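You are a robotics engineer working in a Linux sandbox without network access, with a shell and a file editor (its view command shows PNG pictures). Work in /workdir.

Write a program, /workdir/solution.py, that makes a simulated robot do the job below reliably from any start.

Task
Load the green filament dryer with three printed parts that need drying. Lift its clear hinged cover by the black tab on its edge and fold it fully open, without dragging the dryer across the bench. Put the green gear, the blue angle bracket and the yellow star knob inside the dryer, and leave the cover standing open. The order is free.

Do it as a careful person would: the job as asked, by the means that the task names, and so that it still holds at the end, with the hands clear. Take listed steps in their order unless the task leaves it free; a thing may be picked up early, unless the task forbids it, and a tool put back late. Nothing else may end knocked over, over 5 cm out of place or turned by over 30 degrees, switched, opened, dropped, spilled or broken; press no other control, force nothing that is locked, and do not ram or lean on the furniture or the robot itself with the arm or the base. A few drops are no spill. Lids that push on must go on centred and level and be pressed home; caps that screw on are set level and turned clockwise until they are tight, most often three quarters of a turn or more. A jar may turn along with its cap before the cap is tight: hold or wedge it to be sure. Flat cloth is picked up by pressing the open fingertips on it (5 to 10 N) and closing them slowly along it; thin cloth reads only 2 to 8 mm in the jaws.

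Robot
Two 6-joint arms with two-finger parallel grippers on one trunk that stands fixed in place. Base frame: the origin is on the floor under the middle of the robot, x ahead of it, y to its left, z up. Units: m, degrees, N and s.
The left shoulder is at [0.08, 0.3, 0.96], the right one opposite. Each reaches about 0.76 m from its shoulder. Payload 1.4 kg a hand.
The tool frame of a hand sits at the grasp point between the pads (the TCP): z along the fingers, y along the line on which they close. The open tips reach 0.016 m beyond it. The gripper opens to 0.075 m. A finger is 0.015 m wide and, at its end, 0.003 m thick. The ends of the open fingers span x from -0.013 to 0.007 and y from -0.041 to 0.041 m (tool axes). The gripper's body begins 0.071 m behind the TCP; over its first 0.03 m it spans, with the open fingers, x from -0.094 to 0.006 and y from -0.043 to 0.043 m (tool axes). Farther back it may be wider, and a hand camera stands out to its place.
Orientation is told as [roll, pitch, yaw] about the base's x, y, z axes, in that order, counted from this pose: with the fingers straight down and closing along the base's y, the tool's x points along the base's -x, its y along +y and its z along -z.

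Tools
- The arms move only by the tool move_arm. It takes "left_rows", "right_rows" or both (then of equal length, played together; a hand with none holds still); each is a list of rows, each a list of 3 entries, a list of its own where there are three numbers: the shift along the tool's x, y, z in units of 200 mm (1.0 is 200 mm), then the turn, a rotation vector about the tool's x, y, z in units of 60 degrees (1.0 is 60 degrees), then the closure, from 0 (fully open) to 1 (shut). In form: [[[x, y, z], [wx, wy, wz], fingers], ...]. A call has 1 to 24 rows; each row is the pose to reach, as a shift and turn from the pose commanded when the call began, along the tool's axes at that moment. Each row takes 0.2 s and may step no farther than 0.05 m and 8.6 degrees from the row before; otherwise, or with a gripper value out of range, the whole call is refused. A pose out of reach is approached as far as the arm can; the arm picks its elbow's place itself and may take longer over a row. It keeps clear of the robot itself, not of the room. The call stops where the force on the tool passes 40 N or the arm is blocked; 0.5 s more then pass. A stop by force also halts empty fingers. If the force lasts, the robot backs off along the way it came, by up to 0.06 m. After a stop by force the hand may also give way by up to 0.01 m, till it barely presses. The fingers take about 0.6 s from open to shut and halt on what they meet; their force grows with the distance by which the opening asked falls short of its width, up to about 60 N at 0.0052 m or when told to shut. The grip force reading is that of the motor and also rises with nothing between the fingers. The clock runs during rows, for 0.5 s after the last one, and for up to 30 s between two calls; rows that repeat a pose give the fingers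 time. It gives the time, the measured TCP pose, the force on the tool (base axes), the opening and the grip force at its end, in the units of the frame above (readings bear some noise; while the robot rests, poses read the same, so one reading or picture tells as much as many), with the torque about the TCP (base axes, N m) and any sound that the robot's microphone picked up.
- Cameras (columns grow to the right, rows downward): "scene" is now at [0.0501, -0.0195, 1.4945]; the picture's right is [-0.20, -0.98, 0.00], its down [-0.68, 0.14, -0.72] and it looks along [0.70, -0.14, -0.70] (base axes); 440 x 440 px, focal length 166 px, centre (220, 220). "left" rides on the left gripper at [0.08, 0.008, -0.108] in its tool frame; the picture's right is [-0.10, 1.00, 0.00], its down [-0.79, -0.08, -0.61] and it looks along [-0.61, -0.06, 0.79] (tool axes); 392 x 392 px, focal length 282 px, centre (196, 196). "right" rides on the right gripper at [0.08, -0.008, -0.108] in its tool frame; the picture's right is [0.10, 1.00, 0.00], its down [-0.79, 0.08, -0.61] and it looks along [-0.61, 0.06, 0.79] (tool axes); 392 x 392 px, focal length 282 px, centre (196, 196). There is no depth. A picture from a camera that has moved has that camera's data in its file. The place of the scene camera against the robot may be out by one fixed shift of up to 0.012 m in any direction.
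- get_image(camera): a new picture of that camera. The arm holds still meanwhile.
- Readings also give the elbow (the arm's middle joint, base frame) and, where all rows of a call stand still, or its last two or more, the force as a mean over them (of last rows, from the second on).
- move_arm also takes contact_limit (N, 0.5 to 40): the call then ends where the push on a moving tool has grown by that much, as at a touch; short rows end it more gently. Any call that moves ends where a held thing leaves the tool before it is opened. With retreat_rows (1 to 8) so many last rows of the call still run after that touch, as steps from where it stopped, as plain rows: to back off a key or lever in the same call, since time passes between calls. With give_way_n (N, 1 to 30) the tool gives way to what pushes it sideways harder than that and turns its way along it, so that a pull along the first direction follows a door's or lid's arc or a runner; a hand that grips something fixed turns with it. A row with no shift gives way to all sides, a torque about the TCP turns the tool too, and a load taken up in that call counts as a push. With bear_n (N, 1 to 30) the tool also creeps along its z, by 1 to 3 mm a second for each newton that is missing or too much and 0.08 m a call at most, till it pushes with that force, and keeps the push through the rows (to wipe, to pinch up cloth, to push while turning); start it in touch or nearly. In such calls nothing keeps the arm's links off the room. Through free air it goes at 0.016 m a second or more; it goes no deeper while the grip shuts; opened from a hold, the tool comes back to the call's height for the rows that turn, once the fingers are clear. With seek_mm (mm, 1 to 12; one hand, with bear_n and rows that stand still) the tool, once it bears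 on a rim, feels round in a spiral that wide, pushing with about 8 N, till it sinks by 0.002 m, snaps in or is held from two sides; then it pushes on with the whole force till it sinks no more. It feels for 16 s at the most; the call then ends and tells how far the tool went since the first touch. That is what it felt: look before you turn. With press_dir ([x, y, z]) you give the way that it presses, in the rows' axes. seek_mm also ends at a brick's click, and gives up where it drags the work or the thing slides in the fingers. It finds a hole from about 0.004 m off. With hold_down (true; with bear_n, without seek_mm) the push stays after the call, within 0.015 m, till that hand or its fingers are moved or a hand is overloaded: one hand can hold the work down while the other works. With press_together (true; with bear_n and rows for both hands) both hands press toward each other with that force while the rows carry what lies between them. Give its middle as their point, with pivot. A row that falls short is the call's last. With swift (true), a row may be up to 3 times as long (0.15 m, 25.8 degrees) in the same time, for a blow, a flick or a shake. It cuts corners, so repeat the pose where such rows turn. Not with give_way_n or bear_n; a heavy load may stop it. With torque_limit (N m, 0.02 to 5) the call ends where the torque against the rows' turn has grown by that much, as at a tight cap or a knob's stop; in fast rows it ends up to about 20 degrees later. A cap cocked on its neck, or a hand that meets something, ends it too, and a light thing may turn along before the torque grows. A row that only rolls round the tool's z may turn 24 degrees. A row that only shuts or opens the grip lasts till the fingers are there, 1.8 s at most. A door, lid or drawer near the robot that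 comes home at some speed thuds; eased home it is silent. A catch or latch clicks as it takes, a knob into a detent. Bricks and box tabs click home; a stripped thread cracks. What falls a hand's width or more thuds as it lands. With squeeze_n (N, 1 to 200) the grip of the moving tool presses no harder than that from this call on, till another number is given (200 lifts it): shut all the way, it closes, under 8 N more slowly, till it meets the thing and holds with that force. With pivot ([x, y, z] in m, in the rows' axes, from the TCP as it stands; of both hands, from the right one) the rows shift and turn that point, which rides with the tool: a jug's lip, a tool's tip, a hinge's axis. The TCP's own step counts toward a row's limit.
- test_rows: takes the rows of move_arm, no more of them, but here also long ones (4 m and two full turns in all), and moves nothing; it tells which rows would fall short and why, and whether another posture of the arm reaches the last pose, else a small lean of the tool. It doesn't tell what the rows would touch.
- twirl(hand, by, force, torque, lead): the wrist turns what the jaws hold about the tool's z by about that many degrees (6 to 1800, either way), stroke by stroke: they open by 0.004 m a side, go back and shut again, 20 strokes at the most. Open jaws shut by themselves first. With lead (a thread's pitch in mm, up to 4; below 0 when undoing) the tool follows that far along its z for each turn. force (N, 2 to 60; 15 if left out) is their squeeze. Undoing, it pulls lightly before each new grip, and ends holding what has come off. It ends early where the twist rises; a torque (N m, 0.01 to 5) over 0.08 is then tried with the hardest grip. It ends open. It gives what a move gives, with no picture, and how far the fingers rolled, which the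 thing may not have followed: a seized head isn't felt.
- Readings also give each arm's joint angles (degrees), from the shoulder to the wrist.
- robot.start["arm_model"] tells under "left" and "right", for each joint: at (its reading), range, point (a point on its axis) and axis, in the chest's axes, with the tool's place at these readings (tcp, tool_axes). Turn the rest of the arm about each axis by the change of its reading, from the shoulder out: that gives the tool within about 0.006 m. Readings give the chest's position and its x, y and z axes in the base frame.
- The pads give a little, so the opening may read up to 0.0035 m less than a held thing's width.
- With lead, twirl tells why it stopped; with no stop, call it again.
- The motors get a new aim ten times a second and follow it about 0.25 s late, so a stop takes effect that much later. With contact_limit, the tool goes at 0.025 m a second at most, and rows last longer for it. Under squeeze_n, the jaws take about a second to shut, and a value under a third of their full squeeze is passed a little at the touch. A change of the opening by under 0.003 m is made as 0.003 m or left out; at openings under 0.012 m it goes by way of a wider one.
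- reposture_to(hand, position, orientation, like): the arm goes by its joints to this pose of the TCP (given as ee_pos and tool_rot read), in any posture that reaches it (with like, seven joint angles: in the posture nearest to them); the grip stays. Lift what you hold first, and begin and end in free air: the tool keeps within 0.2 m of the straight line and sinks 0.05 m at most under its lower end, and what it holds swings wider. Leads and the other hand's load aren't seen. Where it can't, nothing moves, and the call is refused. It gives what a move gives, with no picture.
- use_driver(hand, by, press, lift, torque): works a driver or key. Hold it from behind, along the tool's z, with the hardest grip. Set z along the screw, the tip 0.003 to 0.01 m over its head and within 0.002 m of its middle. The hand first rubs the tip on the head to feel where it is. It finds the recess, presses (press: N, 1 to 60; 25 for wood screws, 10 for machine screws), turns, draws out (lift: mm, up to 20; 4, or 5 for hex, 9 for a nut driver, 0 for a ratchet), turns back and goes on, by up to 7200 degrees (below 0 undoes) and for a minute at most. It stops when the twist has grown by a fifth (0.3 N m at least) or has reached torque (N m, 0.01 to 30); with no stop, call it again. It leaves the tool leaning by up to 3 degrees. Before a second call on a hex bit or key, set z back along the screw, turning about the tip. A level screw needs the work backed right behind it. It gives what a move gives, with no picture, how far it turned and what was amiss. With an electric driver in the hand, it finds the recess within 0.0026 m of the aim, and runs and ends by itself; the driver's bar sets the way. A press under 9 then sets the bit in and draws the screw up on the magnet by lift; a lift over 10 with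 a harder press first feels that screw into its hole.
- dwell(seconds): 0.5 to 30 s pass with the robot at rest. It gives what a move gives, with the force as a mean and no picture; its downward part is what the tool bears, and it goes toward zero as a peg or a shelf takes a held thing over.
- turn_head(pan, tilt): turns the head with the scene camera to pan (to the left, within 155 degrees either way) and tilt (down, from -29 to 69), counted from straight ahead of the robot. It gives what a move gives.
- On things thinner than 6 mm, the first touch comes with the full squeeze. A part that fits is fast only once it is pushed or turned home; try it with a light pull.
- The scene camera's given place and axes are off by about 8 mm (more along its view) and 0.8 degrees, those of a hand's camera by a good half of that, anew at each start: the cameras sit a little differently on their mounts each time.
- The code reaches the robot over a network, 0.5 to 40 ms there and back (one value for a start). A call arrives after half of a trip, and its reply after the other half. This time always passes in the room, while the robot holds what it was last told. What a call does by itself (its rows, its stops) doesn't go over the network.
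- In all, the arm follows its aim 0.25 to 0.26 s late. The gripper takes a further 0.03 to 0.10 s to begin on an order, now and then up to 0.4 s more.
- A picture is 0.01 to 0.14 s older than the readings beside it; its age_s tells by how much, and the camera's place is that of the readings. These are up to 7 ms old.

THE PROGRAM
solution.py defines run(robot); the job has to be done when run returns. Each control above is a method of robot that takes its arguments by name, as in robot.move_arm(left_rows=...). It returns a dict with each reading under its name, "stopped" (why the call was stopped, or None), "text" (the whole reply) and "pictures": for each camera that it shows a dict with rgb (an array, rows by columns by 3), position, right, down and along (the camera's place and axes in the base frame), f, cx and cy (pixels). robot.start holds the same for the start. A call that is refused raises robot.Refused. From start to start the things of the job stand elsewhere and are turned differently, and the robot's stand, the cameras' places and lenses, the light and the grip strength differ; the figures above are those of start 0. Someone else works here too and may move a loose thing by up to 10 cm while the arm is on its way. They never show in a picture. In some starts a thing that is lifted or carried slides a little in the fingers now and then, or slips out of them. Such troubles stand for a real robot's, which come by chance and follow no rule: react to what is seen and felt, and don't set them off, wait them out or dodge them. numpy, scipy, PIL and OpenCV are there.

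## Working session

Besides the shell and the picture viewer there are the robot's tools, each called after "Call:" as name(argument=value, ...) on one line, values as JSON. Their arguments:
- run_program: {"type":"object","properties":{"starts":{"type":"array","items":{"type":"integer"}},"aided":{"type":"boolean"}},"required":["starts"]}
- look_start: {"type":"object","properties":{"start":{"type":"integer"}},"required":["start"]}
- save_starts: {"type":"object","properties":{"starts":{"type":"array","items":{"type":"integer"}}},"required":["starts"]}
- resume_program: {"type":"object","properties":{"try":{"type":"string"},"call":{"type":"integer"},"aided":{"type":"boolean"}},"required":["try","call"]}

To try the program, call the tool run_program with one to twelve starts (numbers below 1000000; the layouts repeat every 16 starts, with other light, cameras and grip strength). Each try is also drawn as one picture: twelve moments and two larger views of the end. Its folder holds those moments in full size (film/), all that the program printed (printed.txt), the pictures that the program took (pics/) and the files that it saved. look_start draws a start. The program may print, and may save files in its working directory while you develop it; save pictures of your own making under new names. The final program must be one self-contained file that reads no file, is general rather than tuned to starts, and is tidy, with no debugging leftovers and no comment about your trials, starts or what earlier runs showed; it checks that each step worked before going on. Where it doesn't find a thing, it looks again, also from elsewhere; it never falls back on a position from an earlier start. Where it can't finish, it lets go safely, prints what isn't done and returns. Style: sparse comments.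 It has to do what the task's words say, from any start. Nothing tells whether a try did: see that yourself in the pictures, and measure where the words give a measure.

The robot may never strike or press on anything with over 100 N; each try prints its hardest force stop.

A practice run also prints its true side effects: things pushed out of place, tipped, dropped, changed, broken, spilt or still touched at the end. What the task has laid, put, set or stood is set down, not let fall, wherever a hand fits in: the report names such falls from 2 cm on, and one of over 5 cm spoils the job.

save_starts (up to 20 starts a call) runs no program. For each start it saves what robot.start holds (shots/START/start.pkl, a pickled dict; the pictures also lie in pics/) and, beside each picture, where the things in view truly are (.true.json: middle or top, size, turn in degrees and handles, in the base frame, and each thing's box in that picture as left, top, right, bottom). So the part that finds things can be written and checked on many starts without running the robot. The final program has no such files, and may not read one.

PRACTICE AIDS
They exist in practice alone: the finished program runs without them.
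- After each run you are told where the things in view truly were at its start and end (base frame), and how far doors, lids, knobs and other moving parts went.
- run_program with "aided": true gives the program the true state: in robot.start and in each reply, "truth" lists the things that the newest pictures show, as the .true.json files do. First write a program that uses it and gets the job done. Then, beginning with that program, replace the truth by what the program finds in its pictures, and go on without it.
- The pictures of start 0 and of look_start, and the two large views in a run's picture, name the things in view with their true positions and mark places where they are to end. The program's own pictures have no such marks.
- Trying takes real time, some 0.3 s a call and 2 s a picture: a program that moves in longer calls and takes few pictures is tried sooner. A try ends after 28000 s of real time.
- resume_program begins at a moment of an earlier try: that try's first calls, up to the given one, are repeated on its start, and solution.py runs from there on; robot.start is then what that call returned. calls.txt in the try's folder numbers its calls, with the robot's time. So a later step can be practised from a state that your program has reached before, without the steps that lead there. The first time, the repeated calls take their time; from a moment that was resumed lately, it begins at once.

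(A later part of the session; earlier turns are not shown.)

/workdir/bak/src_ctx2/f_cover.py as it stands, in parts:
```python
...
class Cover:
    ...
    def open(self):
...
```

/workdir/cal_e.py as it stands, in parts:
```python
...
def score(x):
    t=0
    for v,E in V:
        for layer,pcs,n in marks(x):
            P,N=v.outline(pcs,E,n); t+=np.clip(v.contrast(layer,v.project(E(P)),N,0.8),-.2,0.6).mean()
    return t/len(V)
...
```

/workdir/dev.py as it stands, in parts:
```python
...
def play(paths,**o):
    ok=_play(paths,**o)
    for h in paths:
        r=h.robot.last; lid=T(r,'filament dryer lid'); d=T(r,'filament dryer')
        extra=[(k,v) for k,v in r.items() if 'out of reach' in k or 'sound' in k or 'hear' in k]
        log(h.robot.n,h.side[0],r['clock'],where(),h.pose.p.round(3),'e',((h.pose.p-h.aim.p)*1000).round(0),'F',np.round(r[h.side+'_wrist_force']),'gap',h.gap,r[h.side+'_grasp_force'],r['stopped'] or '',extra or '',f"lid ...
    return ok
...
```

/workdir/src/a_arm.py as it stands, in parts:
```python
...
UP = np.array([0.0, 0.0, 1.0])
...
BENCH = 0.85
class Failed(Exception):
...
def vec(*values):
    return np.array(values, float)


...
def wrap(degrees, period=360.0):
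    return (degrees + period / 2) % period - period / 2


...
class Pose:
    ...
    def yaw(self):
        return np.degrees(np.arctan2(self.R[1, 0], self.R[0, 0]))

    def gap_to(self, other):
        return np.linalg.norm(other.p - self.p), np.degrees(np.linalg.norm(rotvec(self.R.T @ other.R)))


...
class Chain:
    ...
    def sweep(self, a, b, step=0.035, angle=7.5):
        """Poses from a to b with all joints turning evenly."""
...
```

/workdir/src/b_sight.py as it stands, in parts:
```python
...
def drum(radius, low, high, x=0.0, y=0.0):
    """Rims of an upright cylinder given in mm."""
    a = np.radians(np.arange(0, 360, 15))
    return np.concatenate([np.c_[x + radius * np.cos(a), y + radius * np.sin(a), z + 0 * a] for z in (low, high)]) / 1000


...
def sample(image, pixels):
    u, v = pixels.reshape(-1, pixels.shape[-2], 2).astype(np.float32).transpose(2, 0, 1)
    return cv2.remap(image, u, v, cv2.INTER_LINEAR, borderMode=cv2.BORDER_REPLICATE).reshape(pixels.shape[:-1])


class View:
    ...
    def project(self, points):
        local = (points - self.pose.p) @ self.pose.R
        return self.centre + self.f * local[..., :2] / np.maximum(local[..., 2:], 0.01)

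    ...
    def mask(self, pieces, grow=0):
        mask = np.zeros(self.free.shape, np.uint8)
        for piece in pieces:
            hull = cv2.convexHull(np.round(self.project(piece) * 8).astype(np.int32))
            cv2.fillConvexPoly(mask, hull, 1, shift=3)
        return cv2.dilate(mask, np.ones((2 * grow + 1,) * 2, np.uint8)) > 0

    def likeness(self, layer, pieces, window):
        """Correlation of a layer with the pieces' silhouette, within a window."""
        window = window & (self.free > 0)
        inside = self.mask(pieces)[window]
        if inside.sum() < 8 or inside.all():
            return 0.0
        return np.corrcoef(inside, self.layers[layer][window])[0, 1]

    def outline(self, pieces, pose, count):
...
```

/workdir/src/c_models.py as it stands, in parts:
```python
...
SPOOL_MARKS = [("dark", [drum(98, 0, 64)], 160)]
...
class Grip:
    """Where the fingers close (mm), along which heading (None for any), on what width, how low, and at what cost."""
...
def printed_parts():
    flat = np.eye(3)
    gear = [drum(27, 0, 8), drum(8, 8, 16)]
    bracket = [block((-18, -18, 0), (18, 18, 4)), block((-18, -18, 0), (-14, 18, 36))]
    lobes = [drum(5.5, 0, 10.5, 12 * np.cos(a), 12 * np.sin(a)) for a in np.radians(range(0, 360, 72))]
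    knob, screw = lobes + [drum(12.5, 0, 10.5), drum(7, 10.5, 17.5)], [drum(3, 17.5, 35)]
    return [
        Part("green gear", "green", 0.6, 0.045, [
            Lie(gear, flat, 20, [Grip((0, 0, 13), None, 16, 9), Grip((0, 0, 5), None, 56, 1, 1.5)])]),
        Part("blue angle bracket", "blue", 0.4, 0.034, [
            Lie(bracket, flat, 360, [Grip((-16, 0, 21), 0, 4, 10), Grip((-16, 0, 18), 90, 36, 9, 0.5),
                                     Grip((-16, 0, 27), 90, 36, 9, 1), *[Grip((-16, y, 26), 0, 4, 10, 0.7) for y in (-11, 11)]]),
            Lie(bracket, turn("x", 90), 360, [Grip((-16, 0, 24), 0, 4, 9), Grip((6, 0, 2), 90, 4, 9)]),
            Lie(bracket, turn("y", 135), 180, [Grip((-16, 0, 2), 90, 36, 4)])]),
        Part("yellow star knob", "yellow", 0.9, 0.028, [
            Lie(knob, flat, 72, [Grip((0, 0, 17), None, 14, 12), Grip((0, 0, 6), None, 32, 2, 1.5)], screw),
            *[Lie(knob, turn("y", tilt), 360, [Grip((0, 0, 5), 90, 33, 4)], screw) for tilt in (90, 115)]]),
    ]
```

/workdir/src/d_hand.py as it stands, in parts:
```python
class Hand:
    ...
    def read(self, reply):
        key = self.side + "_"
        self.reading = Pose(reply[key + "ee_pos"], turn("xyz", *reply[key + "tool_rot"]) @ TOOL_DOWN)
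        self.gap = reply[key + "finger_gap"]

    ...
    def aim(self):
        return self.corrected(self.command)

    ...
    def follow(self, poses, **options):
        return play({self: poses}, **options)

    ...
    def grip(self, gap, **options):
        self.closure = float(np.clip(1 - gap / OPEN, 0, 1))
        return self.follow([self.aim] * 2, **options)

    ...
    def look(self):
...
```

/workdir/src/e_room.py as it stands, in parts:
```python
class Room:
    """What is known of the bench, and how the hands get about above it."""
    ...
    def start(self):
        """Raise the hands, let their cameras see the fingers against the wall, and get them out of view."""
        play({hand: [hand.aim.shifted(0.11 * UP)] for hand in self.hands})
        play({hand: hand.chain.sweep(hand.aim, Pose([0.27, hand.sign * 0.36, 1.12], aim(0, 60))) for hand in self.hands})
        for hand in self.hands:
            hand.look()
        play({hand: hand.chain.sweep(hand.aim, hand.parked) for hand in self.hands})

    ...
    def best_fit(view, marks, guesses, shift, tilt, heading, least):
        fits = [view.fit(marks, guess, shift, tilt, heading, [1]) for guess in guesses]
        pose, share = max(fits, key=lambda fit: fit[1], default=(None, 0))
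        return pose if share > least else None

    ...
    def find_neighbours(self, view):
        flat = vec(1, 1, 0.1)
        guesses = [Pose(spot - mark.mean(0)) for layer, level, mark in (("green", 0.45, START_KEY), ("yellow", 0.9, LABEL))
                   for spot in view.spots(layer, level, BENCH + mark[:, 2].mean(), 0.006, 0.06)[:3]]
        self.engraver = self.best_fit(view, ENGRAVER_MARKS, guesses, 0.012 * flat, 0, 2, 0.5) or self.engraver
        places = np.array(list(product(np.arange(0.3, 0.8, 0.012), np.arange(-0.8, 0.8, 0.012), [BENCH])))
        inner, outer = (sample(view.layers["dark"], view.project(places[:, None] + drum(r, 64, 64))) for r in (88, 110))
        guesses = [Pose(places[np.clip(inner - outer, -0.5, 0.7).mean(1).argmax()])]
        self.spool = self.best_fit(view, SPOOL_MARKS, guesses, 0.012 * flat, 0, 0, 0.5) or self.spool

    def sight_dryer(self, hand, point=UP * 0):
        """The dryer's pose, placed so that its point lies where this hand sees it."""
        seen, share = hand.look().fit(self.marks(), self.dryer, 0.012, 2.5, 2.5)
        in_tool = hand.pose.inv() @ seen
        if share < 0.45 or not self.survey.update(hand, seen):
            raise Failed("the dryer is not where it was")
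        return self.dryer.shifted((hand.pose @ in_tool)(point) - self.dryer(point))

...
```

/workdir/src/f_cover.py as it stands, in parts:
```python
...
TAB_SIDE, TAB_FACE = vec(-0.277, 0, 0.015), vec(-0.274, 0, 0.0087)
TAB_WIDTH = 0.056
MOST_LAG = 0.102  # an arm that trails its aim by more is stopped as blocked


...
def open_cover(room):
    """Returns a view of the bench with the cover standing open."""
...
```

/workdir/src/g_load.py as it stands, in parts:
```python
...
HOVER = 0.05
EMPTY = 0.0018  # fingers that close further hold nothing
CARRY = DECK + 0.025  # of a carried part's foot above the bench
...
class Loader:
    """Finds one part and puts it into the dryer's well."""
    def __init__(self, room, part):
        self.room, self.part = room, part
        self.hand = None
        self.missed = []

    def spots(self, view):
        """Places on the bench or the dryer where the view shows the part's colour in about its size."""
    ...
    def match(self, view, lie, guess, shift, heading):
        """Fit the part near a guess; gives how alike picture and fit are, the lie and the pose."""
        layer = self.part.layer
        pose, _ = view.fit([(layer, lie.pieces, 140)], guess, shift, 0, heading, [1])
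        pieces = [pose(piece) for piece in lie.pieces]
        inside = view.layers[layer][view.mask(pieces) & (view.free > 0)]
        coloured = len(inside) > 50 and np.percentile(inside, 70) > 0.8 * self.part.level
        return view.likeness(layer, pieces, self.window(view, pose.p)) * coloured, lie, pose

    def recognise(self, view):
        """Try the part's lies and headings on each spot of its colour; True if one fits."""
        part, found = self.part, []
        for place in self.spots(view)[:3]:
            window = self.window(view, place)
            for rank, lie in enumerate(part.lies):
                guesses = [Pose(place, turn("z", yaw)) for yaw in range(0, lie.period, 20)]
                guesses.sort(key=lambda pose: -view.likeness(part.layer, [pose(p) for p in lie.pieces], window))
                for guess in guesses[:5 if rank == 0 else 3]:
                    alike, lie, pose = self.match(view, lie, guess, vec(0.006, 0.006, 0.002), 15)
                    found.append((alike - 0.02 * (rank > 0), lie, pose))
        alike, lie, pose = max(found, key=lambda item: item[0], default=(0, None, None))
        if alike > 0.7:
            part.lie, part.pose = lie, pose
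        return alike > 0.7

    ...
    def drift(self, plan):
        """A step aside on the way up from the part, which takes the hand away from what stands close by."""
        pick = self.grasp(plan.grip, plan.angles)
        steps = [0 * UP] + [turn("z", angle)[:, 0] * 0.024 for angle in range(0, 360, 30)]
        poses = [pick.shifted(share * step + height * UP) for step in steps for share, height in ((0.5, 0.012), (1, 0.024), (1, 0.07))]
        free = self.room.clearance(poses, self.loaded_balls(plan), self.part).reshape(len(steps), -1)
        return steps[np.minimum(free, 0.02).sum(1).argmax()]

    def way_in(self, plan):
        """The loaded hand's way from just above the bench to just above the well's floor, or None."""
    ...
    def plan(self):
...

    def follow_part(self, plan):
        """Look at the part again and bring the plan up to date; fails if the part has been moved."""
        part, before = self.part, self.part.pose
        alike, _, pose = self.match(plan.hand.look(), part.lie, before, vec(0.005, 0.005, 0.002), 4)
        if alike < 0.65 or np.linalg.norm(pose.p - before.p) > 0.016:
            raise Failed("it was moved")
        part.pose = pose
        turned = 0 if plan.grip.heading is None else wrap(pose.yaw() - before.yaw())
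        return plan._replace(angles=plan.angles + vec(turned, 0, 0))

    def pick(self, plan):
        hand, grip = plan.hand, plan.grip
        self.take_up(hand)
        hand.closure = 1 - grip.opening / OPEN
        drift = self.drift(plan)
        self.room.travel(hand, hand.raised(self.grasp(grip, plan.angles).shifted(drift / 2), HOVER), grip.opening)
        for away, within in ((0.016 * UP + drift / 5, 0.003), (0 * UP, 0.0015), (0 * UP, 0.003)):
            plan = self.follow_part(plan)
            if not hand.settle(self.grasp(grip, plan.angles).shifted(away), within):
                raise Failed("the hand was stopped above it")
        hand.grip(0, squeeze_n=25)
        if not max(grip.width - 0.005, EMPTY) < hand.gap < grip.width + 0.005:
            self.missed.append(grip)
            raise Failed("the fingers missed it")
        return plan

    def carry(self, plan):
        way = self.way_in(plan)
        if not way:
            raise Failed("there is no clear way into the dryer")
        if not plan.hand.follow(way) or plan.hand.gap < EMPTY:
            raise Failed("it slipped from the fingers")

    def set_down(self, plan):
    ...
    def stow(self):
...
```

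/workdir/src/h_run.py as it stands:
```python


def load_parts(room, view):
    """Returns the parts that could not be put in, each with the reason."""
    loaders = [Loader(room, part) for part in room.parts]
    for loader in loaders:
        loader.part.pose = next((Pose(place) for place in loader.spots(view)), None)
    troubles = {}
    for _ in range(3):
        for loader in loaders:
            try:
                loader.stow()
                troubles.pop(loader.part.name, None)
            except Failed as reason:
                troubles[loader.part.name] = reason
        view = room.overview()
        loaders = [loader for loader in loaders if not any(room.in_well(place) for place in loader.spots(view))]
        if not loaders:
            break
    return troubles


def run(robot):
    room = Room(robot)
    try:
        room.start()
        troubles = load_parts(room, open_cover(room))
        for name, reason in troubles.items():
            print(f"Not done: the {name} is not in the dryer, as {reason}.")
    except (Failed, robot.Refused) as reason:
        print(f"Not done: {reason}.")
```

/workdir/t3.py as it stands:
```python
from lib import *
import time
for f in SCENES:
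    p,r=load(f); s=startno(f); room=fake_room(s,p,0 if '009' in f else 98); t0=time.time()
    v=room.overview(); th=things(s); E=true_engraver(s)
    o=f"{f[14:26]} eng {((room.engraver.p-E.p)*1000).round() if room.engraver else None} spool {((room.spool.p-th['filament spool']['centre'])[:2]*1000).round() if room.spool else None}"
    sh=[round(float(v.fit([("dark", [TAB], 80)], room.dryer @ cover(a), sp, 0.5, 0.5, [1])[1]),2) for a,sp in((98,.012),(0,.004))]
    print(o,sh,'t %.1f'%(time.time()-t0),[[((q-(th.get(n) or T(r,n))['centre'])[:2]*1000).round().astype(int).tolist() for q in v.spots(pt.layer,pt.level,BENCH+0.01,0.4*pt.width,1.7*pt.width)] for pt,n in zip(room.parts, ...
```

View /workdir/pics/m.png

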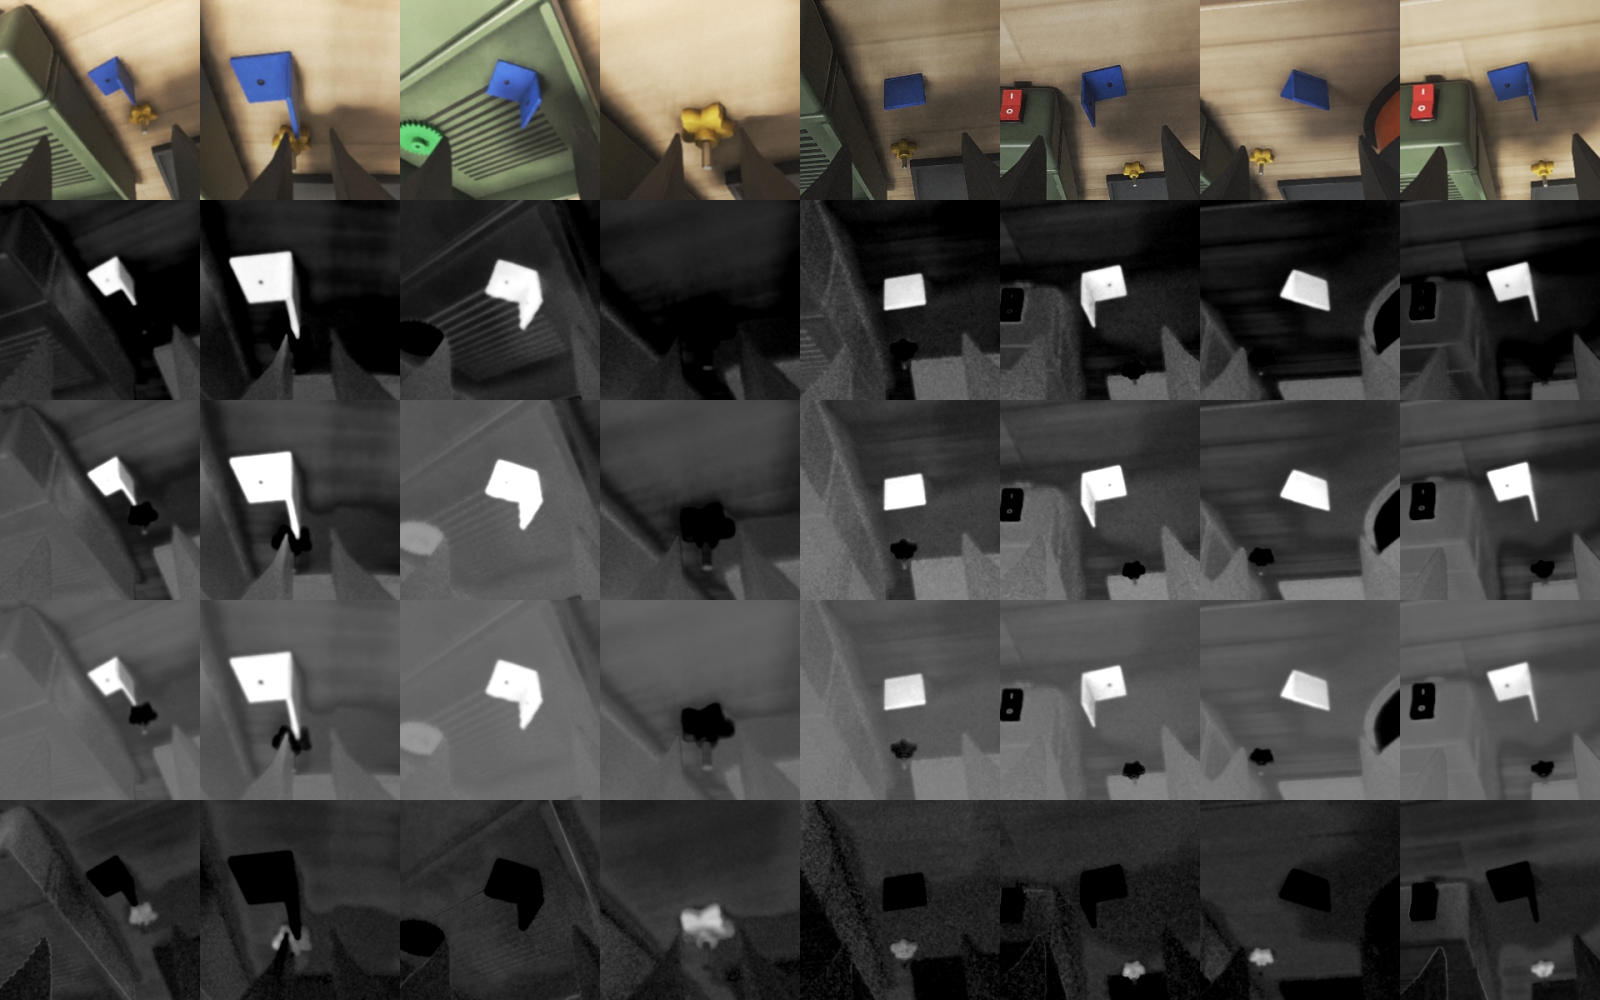

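```bash
cd /workdir && python3 - <<'E'
import re
def sub(f,a,b):
    s=open(f).read(); assert s.count(a)==1,(f,a,s.count(a)); open(f,'w').write(s.replace(a,b))
sub('src/b_sight.py','''    def likeness(self, layer, pieces, window):
        """Correlation of a layer with the pieces' silhouette, within a window."""
        window = window & (self.free > 0)
        inside = self.mask(pieces)[window]
        if inside.sum() < 8 or inside.all():
            return 0.0
        return np.corrcoef(inside, self.layers[layer][window])[0, 1]
''','''    def likeness(self, layer, level, pieces, window):
        """Correlation, within a window, of what stands out in a layer with the pieces' silhouette."""
        window = window & (self.free > 0)
        inside, shown = self.mask(pieces)[window], np.clip(self.layers[layer][window] / level, 0.5, 1.3)
        if inside.sum() < 8 or inside.all() or shown.std() < 0.01:
            return 0.0
        return np.corrcoef(inside, shown)[0, 1]
''')
sub('src/g_load.py','''        layer = self.part.layer
        pose, _''','''        layer, level = self.part.layer, self.part.level
        pose, _''')
sub('src/g_load.py',"> 0.8 * self.part.level","> 0.8 * level")
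sub('src/g_load.py',"view.likeness(layer, pieces,","view.likeness(layer, level, pieces,")
sub('src/g_load.py',"view.likeness(part.layer, [pose","view.likeness(part.layer, part.level, [pose")
sub('src/g_load.py',"EMPTY = 0.0018","EMPTY = 0.0008")
sub('src/g_load.py',"squeeze_n=25","squeeze_n=22")
sub('src/g_load.py','''    def follow_part(self, plan):
        """Look at the part again and bring the plan up to date; fails if the part has been moved."""
        part, before = self.part, self.part.pose
        alike, _, pose = self.match(plan.hand.look(), part.lie, before, vec(0.005, 0.005, 0.002), 4)
        if alike < 0.65 or np.linalg.norm(pose.p - before.p) > 0.016:
            raise Failed("it was moved")
        part.pose = pose
        turned = 0 if plan.grip.heading is None else wrap(pose.yaw() - before.yaw())
        return''','''    def follow_part(self, plan, first):
        """Look at the part again and bring the plan up to date; fails if it is not where it was first seen."""
        part = self.part
        alike, _, pose = self.match(plan.hand.look(), part.lie, first, vec(0.005, 0.005, 0.0015), 4)
        if alike < 0.65 or np.linalg.norm(pose.p - first.p) > 0.018:
            raise Failed("it was moved")
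        turned = 0 if plan.grip.heading is None else wrap(pose.yaw() - part.pose.yaw())
        part.pose = pose
        return''')
sub('src/g_load.py',"drift = self.drift(plan)\n","first, drift = self.part.pose, self.drift(plan)\n")
sub('src/g_load.py',"self.follow_part(plan)","self.follow_part(plan, first)")
sub('src/g_load.py',"vec(0.006, 0.006, 0.002), 15","vec(0.006, 0.006, 0.001), 15")
sub('src/c_models.py',"Grip((0, 0, 13), None, 16, 9)","Grip((0, 0, 12), None, 16, 8)")
sub('src/c_models.py',"Grip((0, 0, 17), None, 14, 12)","Grip((0, 0, 16), None, 14, 11)")
s=open('src/e_room.py').read()
a=s.index('        places = np.array(list(product(np.arange(0.3, 0.8'); b=s.index('    def sight_dryer')
s=s[:a]+'''        self.find_spool(view)

    def find_spool(self, view):
        """Start from where it was, and from the place where a dark ring of its size stands out most."""
        places = np.array(list(product(np.arange(0.3, 0.8, 0.012), np.arange(-0.8, 0.8, 0.012), [BENCH])))
        ways = drum(1000, 0, 0)[:24]
        rim = places[:, None] + 0.064 * UP * ((places - view.pose.p) @ ways.T > 0)[..., None]
        inner, outer = (view.project(rim + radius * ways) for radius in (0.090, 0.108))
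        step = np.clip(sample(view.layers["dark"], inner) - sample(view.layers["dark"], outer), -0.5, 0.7)
        best = Pose(places[(step * sample(view.free, inner) * sample(view.free, outer)).sum(1).argmax()])
        guesses = [self.spool, best] if self.spool else [best]
        self.spool = self.best_fit(view, SPOOL_MARKS, guesses, vec(0.012, 0.012, 0.001), 0, 0, 0.55) or self.spool

'''+s[b:]
s=s.replace('''        flat = vec(1, 1, 0.1)
''','').replace("0.012 * flat","vec(0.012, 0.012, 0.001)")
s=s.replace('''        play({hand: hand.chain.sweep(hand.aim, Pose([0.27, hand.sign * 0.36, 1.12], aim(0, 60))) for hand in self.hands})
        for hand in self.hands:
            hand.look()
''','''        for lean in (60, 12):
            play({hand: hand.chain.sweep(hand.aim, Pose([0.27, hand.sign * 0.38, 1.12], aim(0, lean))) for hand in self.hands})
            views = [hand.look() for hand in self.hands]
        for view in views:
            self.find_spool(view)
''')
open('src/e_room.py','w').write(s)
E
python3 t3.py
```

```text
015_start1/p eng [-1. -3. -0.] spool [-2. -1.] [1.0, 0.02] t 3.5 [[[-3, 1]], [[-4, -1]], [[-29, -840], [-3, -2]]]
015_start7/p eng [-4.  2. -0.] spool None [1.0, 0.38] t 3.2 [[[-3, 5]], [[1, -2]], [[-73, -896], [2, 0]]]
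015_start14/ eng [0. 0. 0.] spool None [1.0, 0.36] t 3.0 [[[-3, 2]], [[-3, 5]], [[22, -850], [-3, 3]]]
015_start5/p eng [ 1. -8. -0.] spool [-1.  3.] [0.99, 0.03] t 2.8 [[[-2, -1]], [[-5, 2]], [[0, 1]]]
009_start0/s eng [ 4.  0. -0.] spool [-7.  5.] [0.28, 1.0] t 3.4 [[[0, 0]], [[-7, 4]], [[9, -848], [-8, 3]]]
009_start1/s eng [-2.  4. -0.] spool [-2. -2.] [0.35, 1.0] t 3.2 [[[-2, 2]], [[-5, -2]], [[-28, -833], [-5, 2]]]
009_start3/s eng [-3.  2. -0.] spool [-1. -0.] [0.34, 1.0] t 3.0 [[[-3, 3]], [[-1, -4]], [[-6, -847], [-2, 0]]]
009_start4/s eng [-1.  2. -0.] spool [-2.  2.] [0.36, 0.99] t 4.2 [[[-2, 2]], [[-2, 3]], [[-38, -910], [-1, 2]]]
009_start6/s eng [-2.  4. -0.] spool [-1.  1.] [0.34, 1.0] t 3.2 [[[-3, 3]], [[-3, -2]], [[-3, 2]]]
009_start7/s eng [-4.  3. -0.] spool None [0.33, 0.88] t 2.4 [[[-3, 5]], [[1, -2]], [[-74, -896], [1, 0]]]
009_start9/s eng [ 3. -6.  0.] spool [-3. -6.] [0.34, 0.98] t 2.3 [[[-2, 0]], [[0, 3]], [[151, -847], [-3, -3]]]
009_start10/ eng [ 0.  2. -0.] spool [-3.  1.] [0.35, 0.98] t 2.2 [[[-2, 1]], [[2, 3]], [[49, -886], [-3, 1]]]
009_start13/ eng [-1.  4. -0.] spool [-3. -1.] [0.34, 1.0] t 2.5 [[[-1, 2]], [[-5, -4]], [[-5, 0]]]
009_start14/ eng [-0.  0.  0.] spool None [0.35, 0.88] t 2.5 [[[-3, 2]], [[-3, 4]], [[21, -849], [-4, 3]]]
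```

```bash
cd /workdir && python3 - <<'E'
def sub(f,a,b):
    s=open(f).read(); assert s.count(a)==1,(f,a,s.count(a)); open(f,'w').write(s.replace(a,b))
sub('src/e_room.py','''        best = Pose(places[(step * sample(view.free, inner) * sample(view.free, outer)).sum(1).argmax()])
        guesses = [self.spool, best] if self.spool else [best]
''','''        score = (step * sample(view.free, inner) * sample(view.free, outer)).sum(1)
        guesses = [self.spool] if self.spool else []
        while len(guesses) < 3:
            guesses.append(Pose(places[score.argmax()]))
            score[np.linalg.norm(places - guesses[-1].p, axis=1) < 0.1] = -np.inf
''')
sub('src/e_room.py',"from the place where a dark ring of its size stands out most","from the places where a dark ring of its size stands out most")
sub('src/g_load.py','''        way = self.way_in(plan)
        if not way:
            raise Failed("there is no clear way into the dryer")
        if not plan.hand.follow(way) or plan.hand.gap < EMPTY:
            raise Failed("it slipped from the fingers")
''','''        """Take the part over the well; if the hand does not get there with it, put it back."""
        hand, start = plan.hand, plan.hand.aim
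        way = self.way_in(plan)
        if not way:
            raise Failed("there is no clear way into the dryer")
        done = 0
        for _ in range(3):
            arrived = hand.follow(way[done:])
            if hand.gap < EMPTY:
                raise Failed("it slipped from the fingers")
            if arrived:
                return
            done = int(np.argmin([hand.pose.gap_to(pose)[0] for pose in way]))
        hand.follow(way[:done][::-1] + [start])
        raise Failed("the hand was stopped on its way into the dryer")
''')
open('src/h_run.py','w').write('''

def load_parts(room, left):
    """Put the parts in, and see again to any that then does not show in the well; keeps what is left to do."""
    view = open_cover(room)
    del left[COVER_JOB]
    loaders = [Loader(room, part) for part in room.parts]
    for loader in loaders:
        loader.part.pose = next((Pose(place) for place in loader.spots(view)), None)
    for _ in range(2):
        for loader in loaders:
            try:
                loader.stow()
                left.pop(loader.job, None)
            except Failed as reason:
                left[loader.job] = reason
        view = open_cover(room)
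        loaders = [each for each in loaders if each.job in left or not any(map(room.in_well, each.spots(view)))]
        if not loaders:
            break


def run(robot):
    room = Room(robot)
    left = dict.fromkeys([COVER_JOB] + [Loader(room, part).job for part in room.parts], "")
    try:
        room.start()
        load_parts(room, left)
    except (Failed, robot.Refused) as reason:
        print(f"Stopped: {reason}.")
    for job, reason in left.items():
        print(f"Not done: {job}", reason)
''')
sub('src/g_load.py','''        self.hand = None
''','''        self.job = f"putting the {part.name} in"
        self.hand = None
''')
sub('src/f_cover.py','''TAB_WIDTH = 0.056
''','''TAB_WIDTH = 0.056
COVER_JOB = "opening the cover"
''')
E
python3 t3.py | cut -c1-60 | grep -E 'start(7|14)'; python3 ex.py src/*.py dev.py
```

```text
015_start7/p eng [-4.  2. -0.] spool None [1.0, 0.38] t 3.0 
015_start14/ eng [0. 0. 0.] spool None [1.0, 0.36] t 3.4 [[[
009_start7/s eng [-4.  3. -0.] spool None [0.33, 0.88] t 3.5
009_start14/ eng [-0.  0.  0.] spool None [0.35, 0.88] t 2.9
```

Call:
run_program(starts=[7,14,3,9], aided=true)

```text
start 7: the program ran to its end; ended at 193 s after 111 calls; force stops 0; side effects: none; picture: runs/017_start7/film.png
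truly, at the start (base frame, m): filament dryer lid middle [0.581, -0.004, 0.955], turned to -0.0 degrees (shut 0.0, open 98.0); plastic gear middle [0.45, -0.223, 0.858], turned 92.0 degrees; filament dryer well top [0.586, -0.005, 0.88], turned -97.0 degrees; yellow knob middle [0.607, 0.217, 0.867], turned 154.0 degrees; filament dryer middle [0.564, -0.002, 0.885], turned -97.0 degrees; plywood blank middle [0.404, -0.31, 0.853], turned -91.0 degrees; plywood blank middle [0.404, -0.422, 0.853], turned -87.0 degrees; laser engraver switch middle [0.478, -0.23, 0.905], turned to -7.0 degrees (shut -7.0, open 7.0); filament spool middle [0.469, 0.405, 0.882], turned 157.0 degrees; filament dryer switch middle [0.417, 0.106, 0.882], turned to -7.0 degrees (shut -7.0, open 7.0); filament dryer heat dial middle [0.393, -0.066, 0.878], turned to 0.0 degrees (shut 0.0, open 120.0); plywood blank middle [0.404, -0.534, 0.853], turned -93.0 degrees; filament printer stop key middle [0.576, 0.452, 0.88], slid to -0.0 (shut 0.0, open 0.002); laser engraver lid middle [0.707, -0.41, 0.987], turned to 0.0 degrees (shut 0.0, open 88.0)
truly, at the end (base frame, m): filament dryer lid middle [0.768, -0.027, 1.051], turned to 98.0 degrees (shut 0.0, open 98.0); plastic gear middle [0.524, -0.057, 0.888], turned 138.0 degrees; filament dryer well top [0.586, -0.005, 0.88], turned -97.0 degrees; plastic bracket middle [0.538, 0.065, 0.898], turned 154.0 degrees; yellow knob middle [0.526, 0.003, 0.897], turned 155.0 degrees; filament dryer middle [0.564, -0.002, 0.885], turned -97.0 degrees; plywood blank middle [0.404, -0.534, 0.853], turned -93.0 degrees; plywood blank middle [0.404, -0.422, 0.853], turned -87.0 degrees; laser engraver stop key middle [0.481, -0.52, 0.905],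 slid to -0.0 (shut 0.0, open 0.002); laser engraver start key middle [0.481, -0.47, 0.905], slid to -0.0 (shut 0.0, open 0.002); filament spool middle [0.469, 0.405, 0.882], turned 157.0 degrees; plywood blank middle [0.404, -0.31, 0.853], turned -91.0 degrees; filament printer stop key middle [0.576, 0.452, 0.88], slid to -0.0 (shut 0.0, open 0.002); laser engraver switch middle [0.478, -0.23, 0.905], turned to -7.0 degrees (shut -7.0, open 7.0)
truly, parts that move: filament dryer lid turns from 0 (shut) to 98 (open) degrees: -0 at the start, -0 to 98 on the way, 98 at the end; laser engraver switch turns from -7 (shut) to 7 (open) degrees: -7 at the start, -7 to -7 on the way, -7 at the end; filament dryer switch turns from -7 (shut) to 7 (open) degrees: -7 at the start, -7 to -7 on the way, -7 at the end; filament dryer heat dial turns from 0 (shut) to 120 (open) degrees: 0 at the start, 0 to 0 on the way, 0 at the end; filament printer stop key slides from 0 (shut) to 2 (open) mm: -0 at the start, -0 to -0 on the way, -0 at the end; laser engraver lid turns from 0 (shut) to 88 (open) degrees: 0 at the start, 0 to 0 on the way, 0 at the end; laser engraver start key slides from 0 (shut) to 2 (open) mm: -0 at the start, -0 to -0 on the way, -0 at the end; filament printer start key slides from 0 (shut) to 2 (open) mm: -0 at the start, -0 to -0 on the way, -0 at the end
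calls 111 pics 27 clock 192.9

start 14: the program ran to its end; ended at 224 s after 135 calls; force stops 0; side effects: none; picture: runs/017_start14/film.png
truly, at the start (base frame, m): filament dryer lid middle [0.62, 0.15, 0.955], turned to -0.0 degrees (shut 0.0, open 98.0); plastic gear middle [0.413, -0.043, 0.858], turned -11.0 degrees; filament dryer well top [0.625, 0.15, 0.88], turned -90.0 degrees; plastic bracket middle [0.462, 0.386, 0.868], turned 61.0 degrees; yellow knob middle [0.584, 0.317, 0.867], turned 55.0 degrees; filament dryer middle [0.603, 0.15, 0.885], turned -90.0 degrees; plywood blank middle [0.454, -0.272, 0.853], turned -87.0 degrees; plywood blank middle [0.454, -0.384, 0.853], turned -93.0 degrees; laser engraver start key middle [0.531, -0.32, 0.905], slid to -0.0 (shut 0.0, open 0.002); filament dryer switch middle [0.444, 0.24, 0.882], turned to -7.0 degrees (shut -7.0, open 7.0); plywood blank middle [0.454, -0.16, 0.853], turned -91.0 degrees; laser engraver switch middle [0.528, -0.08, 0.905], turned to -7.0 degrees (shut -7.0, open 7.0); filament dryer heat dial middle [0.441, 0.066, 0.878], turned to 0.0 degrees (shut 0.0, open 120.0); filament spool middle [0.519, 0.555, 0.882], turned 157.0 degrees; laser engraver lid middle [0.757, -0.26, 0.987], turned to 0.0 degrees (shut 0.0, open 88.0)
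truly, at the end (base frame, m): filament dryer lid middle [0.809, 0.15, 1.051], turned to 98.0 degrees (shut 0.0, open 98.0); plastic gear middle [0.571, 0.09, 0.888], turned -35.0 degrees; filament dryer well top [0.625, 0.15, 0.88], turned -90.0 degrees; plastic bracket middle [0.565, 0.214, 0.898], turned 16.0 degrees; yellow knob middle [0.565, 0.151, 0.897], turned 64.0 degrees; filament dryer middle [0.603, 0.15, 0.885], turned -90.0 degrees; plywood blank middle [0.454, -0.384, 0.853], turned -93.0 degrees; filament spool middle [0.519, 0.555, 0.882], turned 157.0 degrees; laser engraver stop key middle [0.531, -0.37, 0.905], slid to -0.0 (shut 0.0, open 0.002); plywood blank middle [0.454, -0.272, 0.853], turned -87.0 degrees; filament dryer switch middle [0.444, 0.24, 0.882], turned to -7.0 degrees (shut -7.0, open 7.0); laser engraver start key middle [0.531, -0.32, 0.905], slid to -0.0 (shut 0.0, open 0.002)
truly, parts that move: filament dryer lid turns from 0 (shut) to 98 (open) degrees: -0 at the start, -0 to 98 on the way, 98 at the end; laser engraver start key slides from 0 (shut) to 2 (open) mm: -0 at the start, -0 to -0 on the way, -0 at the end; filament dryer switch turns from -7 (shut) to 7 (open) degrees: -7 at the start, -7 to -7 on the way, -7 at the end; laser engraver switch turns from -7 (shut) to 7 (open) degrees: -7 at the start, -7 to -7 on the way, -7 at the end; filament dryer heat dial turns from 0 (shut) to 120 (open) degrees: 0 at the start, 0 to 0 on the way, 0 at the end; laser engraver lid turns from 0 (shut) to 88 (open) degrees: 0 at the start, 0 to 0 on the way, 0 at the end; laser engraver stop key slides from 0 (shut) to 2 (open) mm: -0 at the start, -0 to -0 on the way, -0 at the end; filament printer bed slides from -85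 (shut) to 15 (open) mm: 0 at the start, 0 to 0 on the way, 0 at the end
F: it was moved
F: the fingers missed it
calls 135 pics 34 clock 224.3

start 3: the program ran to its end; ended at 181 s after 106 calls; force stops 0; side effects: none; picture: runs/017_start3/film.png
truly, at the start (base frame, m): filament dryer lid middle [0.57, -0.05, 0.955], turned to -0.0 degrees (shut 0.0, open 98.0); plastic gear middle [0.431, -0.27, 0.858], turned 26.0 degrees; filament dryer well top [0.575, -0.05, 0.88], turned -90.0 degrees; plastic bracket middle [0.443, 0.12, 0.868], turned -137.0 degrees; yellow knob middle [0.565, 0.122, 0.867], turned -138.0 degrees; filament dryer middle [0.553, -0.05, 0.885], turned -90.0 degrees; plywood blank middle [0.404, -0.36, 0.853], turned -91.0 degrees; filament spool middle [0.469, 0.355, 0.882], turned 157.0 degrees; filament dryer heat dial middle [0.391, -0.134, 0.878], turned to 0.0 degrees (shut 0.0, open 120.0); plywood blank middle [0.404, -0.472, 0.853], turned -87.0 degrees; filament dryer switch middle [0.394, 0.04, 0.882], turned to -7.0 degrees (shut -7.0, open 7.0); plywood blank middle [0.404, -0.584, 0.853], turned -93.0 degrees; filament printer bed middle [0.679, 0.53, 0.928], slid to 0.0 (shut -0.085, open 0.015); laser engraver lid middle [0.707, -0.46, 0.987], turned to 0.0 degrees (shut 0.0, open 88.0)
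truly, at the end (base frame, m): filament dryer lid middle [0.758, -0.05, 1.051], turned to 98.0 degrees (shut 0.0, open 98.0); plastic gear middle [0.521, -0.115, 0.888], turned 20.0 degrees; filament dryer well top [0.575, -0.05, 0.88], turned -90.0 degrees; plastic bracket middle [0.516, 0.013, 0.898], turned -146.0 degrees; yellow knob middle [0.573, 0.007, 0.897], turned -122.0 degrees; filament dryer middle [0.553, -0.05, 0.885], turned -90.0 degrees; plywood blank middle [0.404, -0.472, 0.853], turned -87.0 degrees; plywood blank middle [0.404, -0.584, 0.853], turned -93.0 degrees; laser engraver start key middle [0.481, -0.52, 0.905], slid to -0.0 (shut 0.0, open 0.002); laser engraver stop key middle [0.481, -0.57, 0.905], slid to -0.0 (shut 0.0, open 0.002); plywood blank middle [0.404, -0.36, 0.853], turned -91.0 degrees; filament spool middle [0.469, 0.355, 0.882], turned 157.0 degrees
truly, parts that move: filament dryer lid turns from 0 (shut) to 98 (open) degrees: -0 at the start, -0 to 98 on the way, 98 at the end; filament dryer heat dial turns from 0 (shut) to 120 (open) degrees: 0 at the start, 0 to 0 on the way, 0 at the end; filament dryer switch turns from -7 (shut) to 7 (open) degrees: -7 at the start, -7 to -7 on the way, -7 at the end; filament printer bed slides from -85 (shut) to 15 (open) mm: 0 at the start, 0 to 0 on the way, 0 at the end; laser engraver lid turns from 0 (shut) to 88 (open) degrees: 0 at the start, 0 to 0 on the way, 0 at the end; laser engraver switch turns from -7 (shut) to 7 (open) degrees: -7 at the start, -7 to -7 on the way, -7 at the end; filament printer start key slides from 0 (shut) to 2 (open) mm: -0 at the start, -0 to -0 on the way, -0 at the end; laser engraver start key slides from 0 (shut) to 2 (open) mm: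 -0 at the start, -0 to -0 on the way, -0 at the end
calls 106 pics 27 clock 180.6

start 9: the program ran to its end; ended at 408 s after 249 calls; force stops 0; side effects: none; picture: runs/017_start9/film.png
truly, at the start (base frame, m): filament dryer lid middle [0.57, 0.05, 0.955], turned to -0.0 degrees (shut 0.0, open 98.0); plastic gear middle [0.366, -0.137, 0.858], turned -89.0 degrees; filament dryer well top [0.575, 0.05, 0.88], turned -90.0 degrees; plastic bracket middle [0.432, 0.279, 0.868], turned -22.0 degrees; yellow knob middle [0.417, 0.217, 0.867], turned 128.0 degrees; filament dryer middle [0.553, 0.05, 0.885], turned -90.0 degrees; plywood blank middle [0.404, -0.26, 0.853], turned -91.0 degrees; plywood blank middle [0.404, -0.372, 0.853], turned -87.0 degrees; filament spool middle [0.469, 0.455, 0.882], turned 157.0 degrees; plywood blank middle [0.404, -0.484, 0.853], turned -93.0 degrees; filament dryer heat dial middle [0.391, -0.034, 0.878], turned to 0.0 degrees (shut 0.0, open 120.0); laser engraver lid middle [0.707, -0.36, 0.987], turned to 0.0 degrees (shut 0.0, open 88.0); filament printer bed middle [0.679, 0.63, 0.928], slid to 0.0 (shut -0.085, open 0.015)
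truly, at the end (base frame, m): filament dryer lid middle [0.759, 0.05, 1.051], turned to 98.0 degrees (shut 0.0, open 98.0); plastic gear middle [0.518, -0.011, 0.888], turned -104.0 degrees; filament dryer well top [0.575, 0.05, 0.88], turned -90.0 degrees; plastic bracket middle [0.513, 0.115, 0.898], turned -47.0 degrees; yellow knob middle [0.432, 0.213, 0.867], turned 145.0 degrees; filament dryer middle [0.553, 0.05, 0.885], turned -90.0 degrees; plywood blank middle [0.404, -0.484, 0.853], turned -93.0 degrees; filament spool middle [0.469, 0.455, 0.882], turned 157.0 degrees; laser engraver stop key middle [0.481, -0.47, 0.905], slid to -0.0 (shut 0.0, open 0.002); plywood blank middle [0.404, -0.372, 0.853], turned -87.0 degrees; laser engraver start key middle [0.481, -0.42, 0.905], slid to -0.0 (shut 0.0, open 0.002); plywood blank middle [0.404, -0.26, 0.853], turned -91.0 degrees
truly, parts that move: filament dryer lid turns from 0 (shut) to 98 (open) degrees: -0 at the start, -0 to 98 on the way, 98 at the end; filament dryer heat dial turns from 0 (shut) to 120 (open) degrees: 0 at the start, 0 to 0 on the way, 0 at the end; laser engraver lid turns from 0 (shut) to 88 (open) degrees: 0 at the start, 0 to 0 on the way, 0 at the end; filament printer bed slides from -85 (shut) to 15 (open) mm: 0 at the start, 0 to 0 on the way, 0 at the end; laser engraver switch turns from -7 (shut) to 7 (open) degrees: -7 at the start, -7 to -7 on the way, -7 at the end; filament dryer switch turns from -7 (shut) to 7 (open) degrees: -7 at the start, -7 to -7 on the way, -7 at the end; filament printer start key slides from 0 (shut) to 2 (open) mm: -0 at the start, -0 to -0 on the way, -0 at the end; laser engraver start key slides from 0 (shut) to 2 (open) mm: -0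 at the start, -0 to -0 on the way, -0 at the end
F: it was moved
F: the fingers missed it
F: the fingers missed it
F: it was moved
F: it was moved
F: it was moved
F: it was moved
F: it was moved
F: it was moved
F: it was moved
F: it was moved
F: it was moved
F: it was moved
F: it was moved
F: it was moved
F: it was moved
F: it was moved
Not done: putting the yellow star knob in it was moved
calls 249 pics 70 clock 407.5
```

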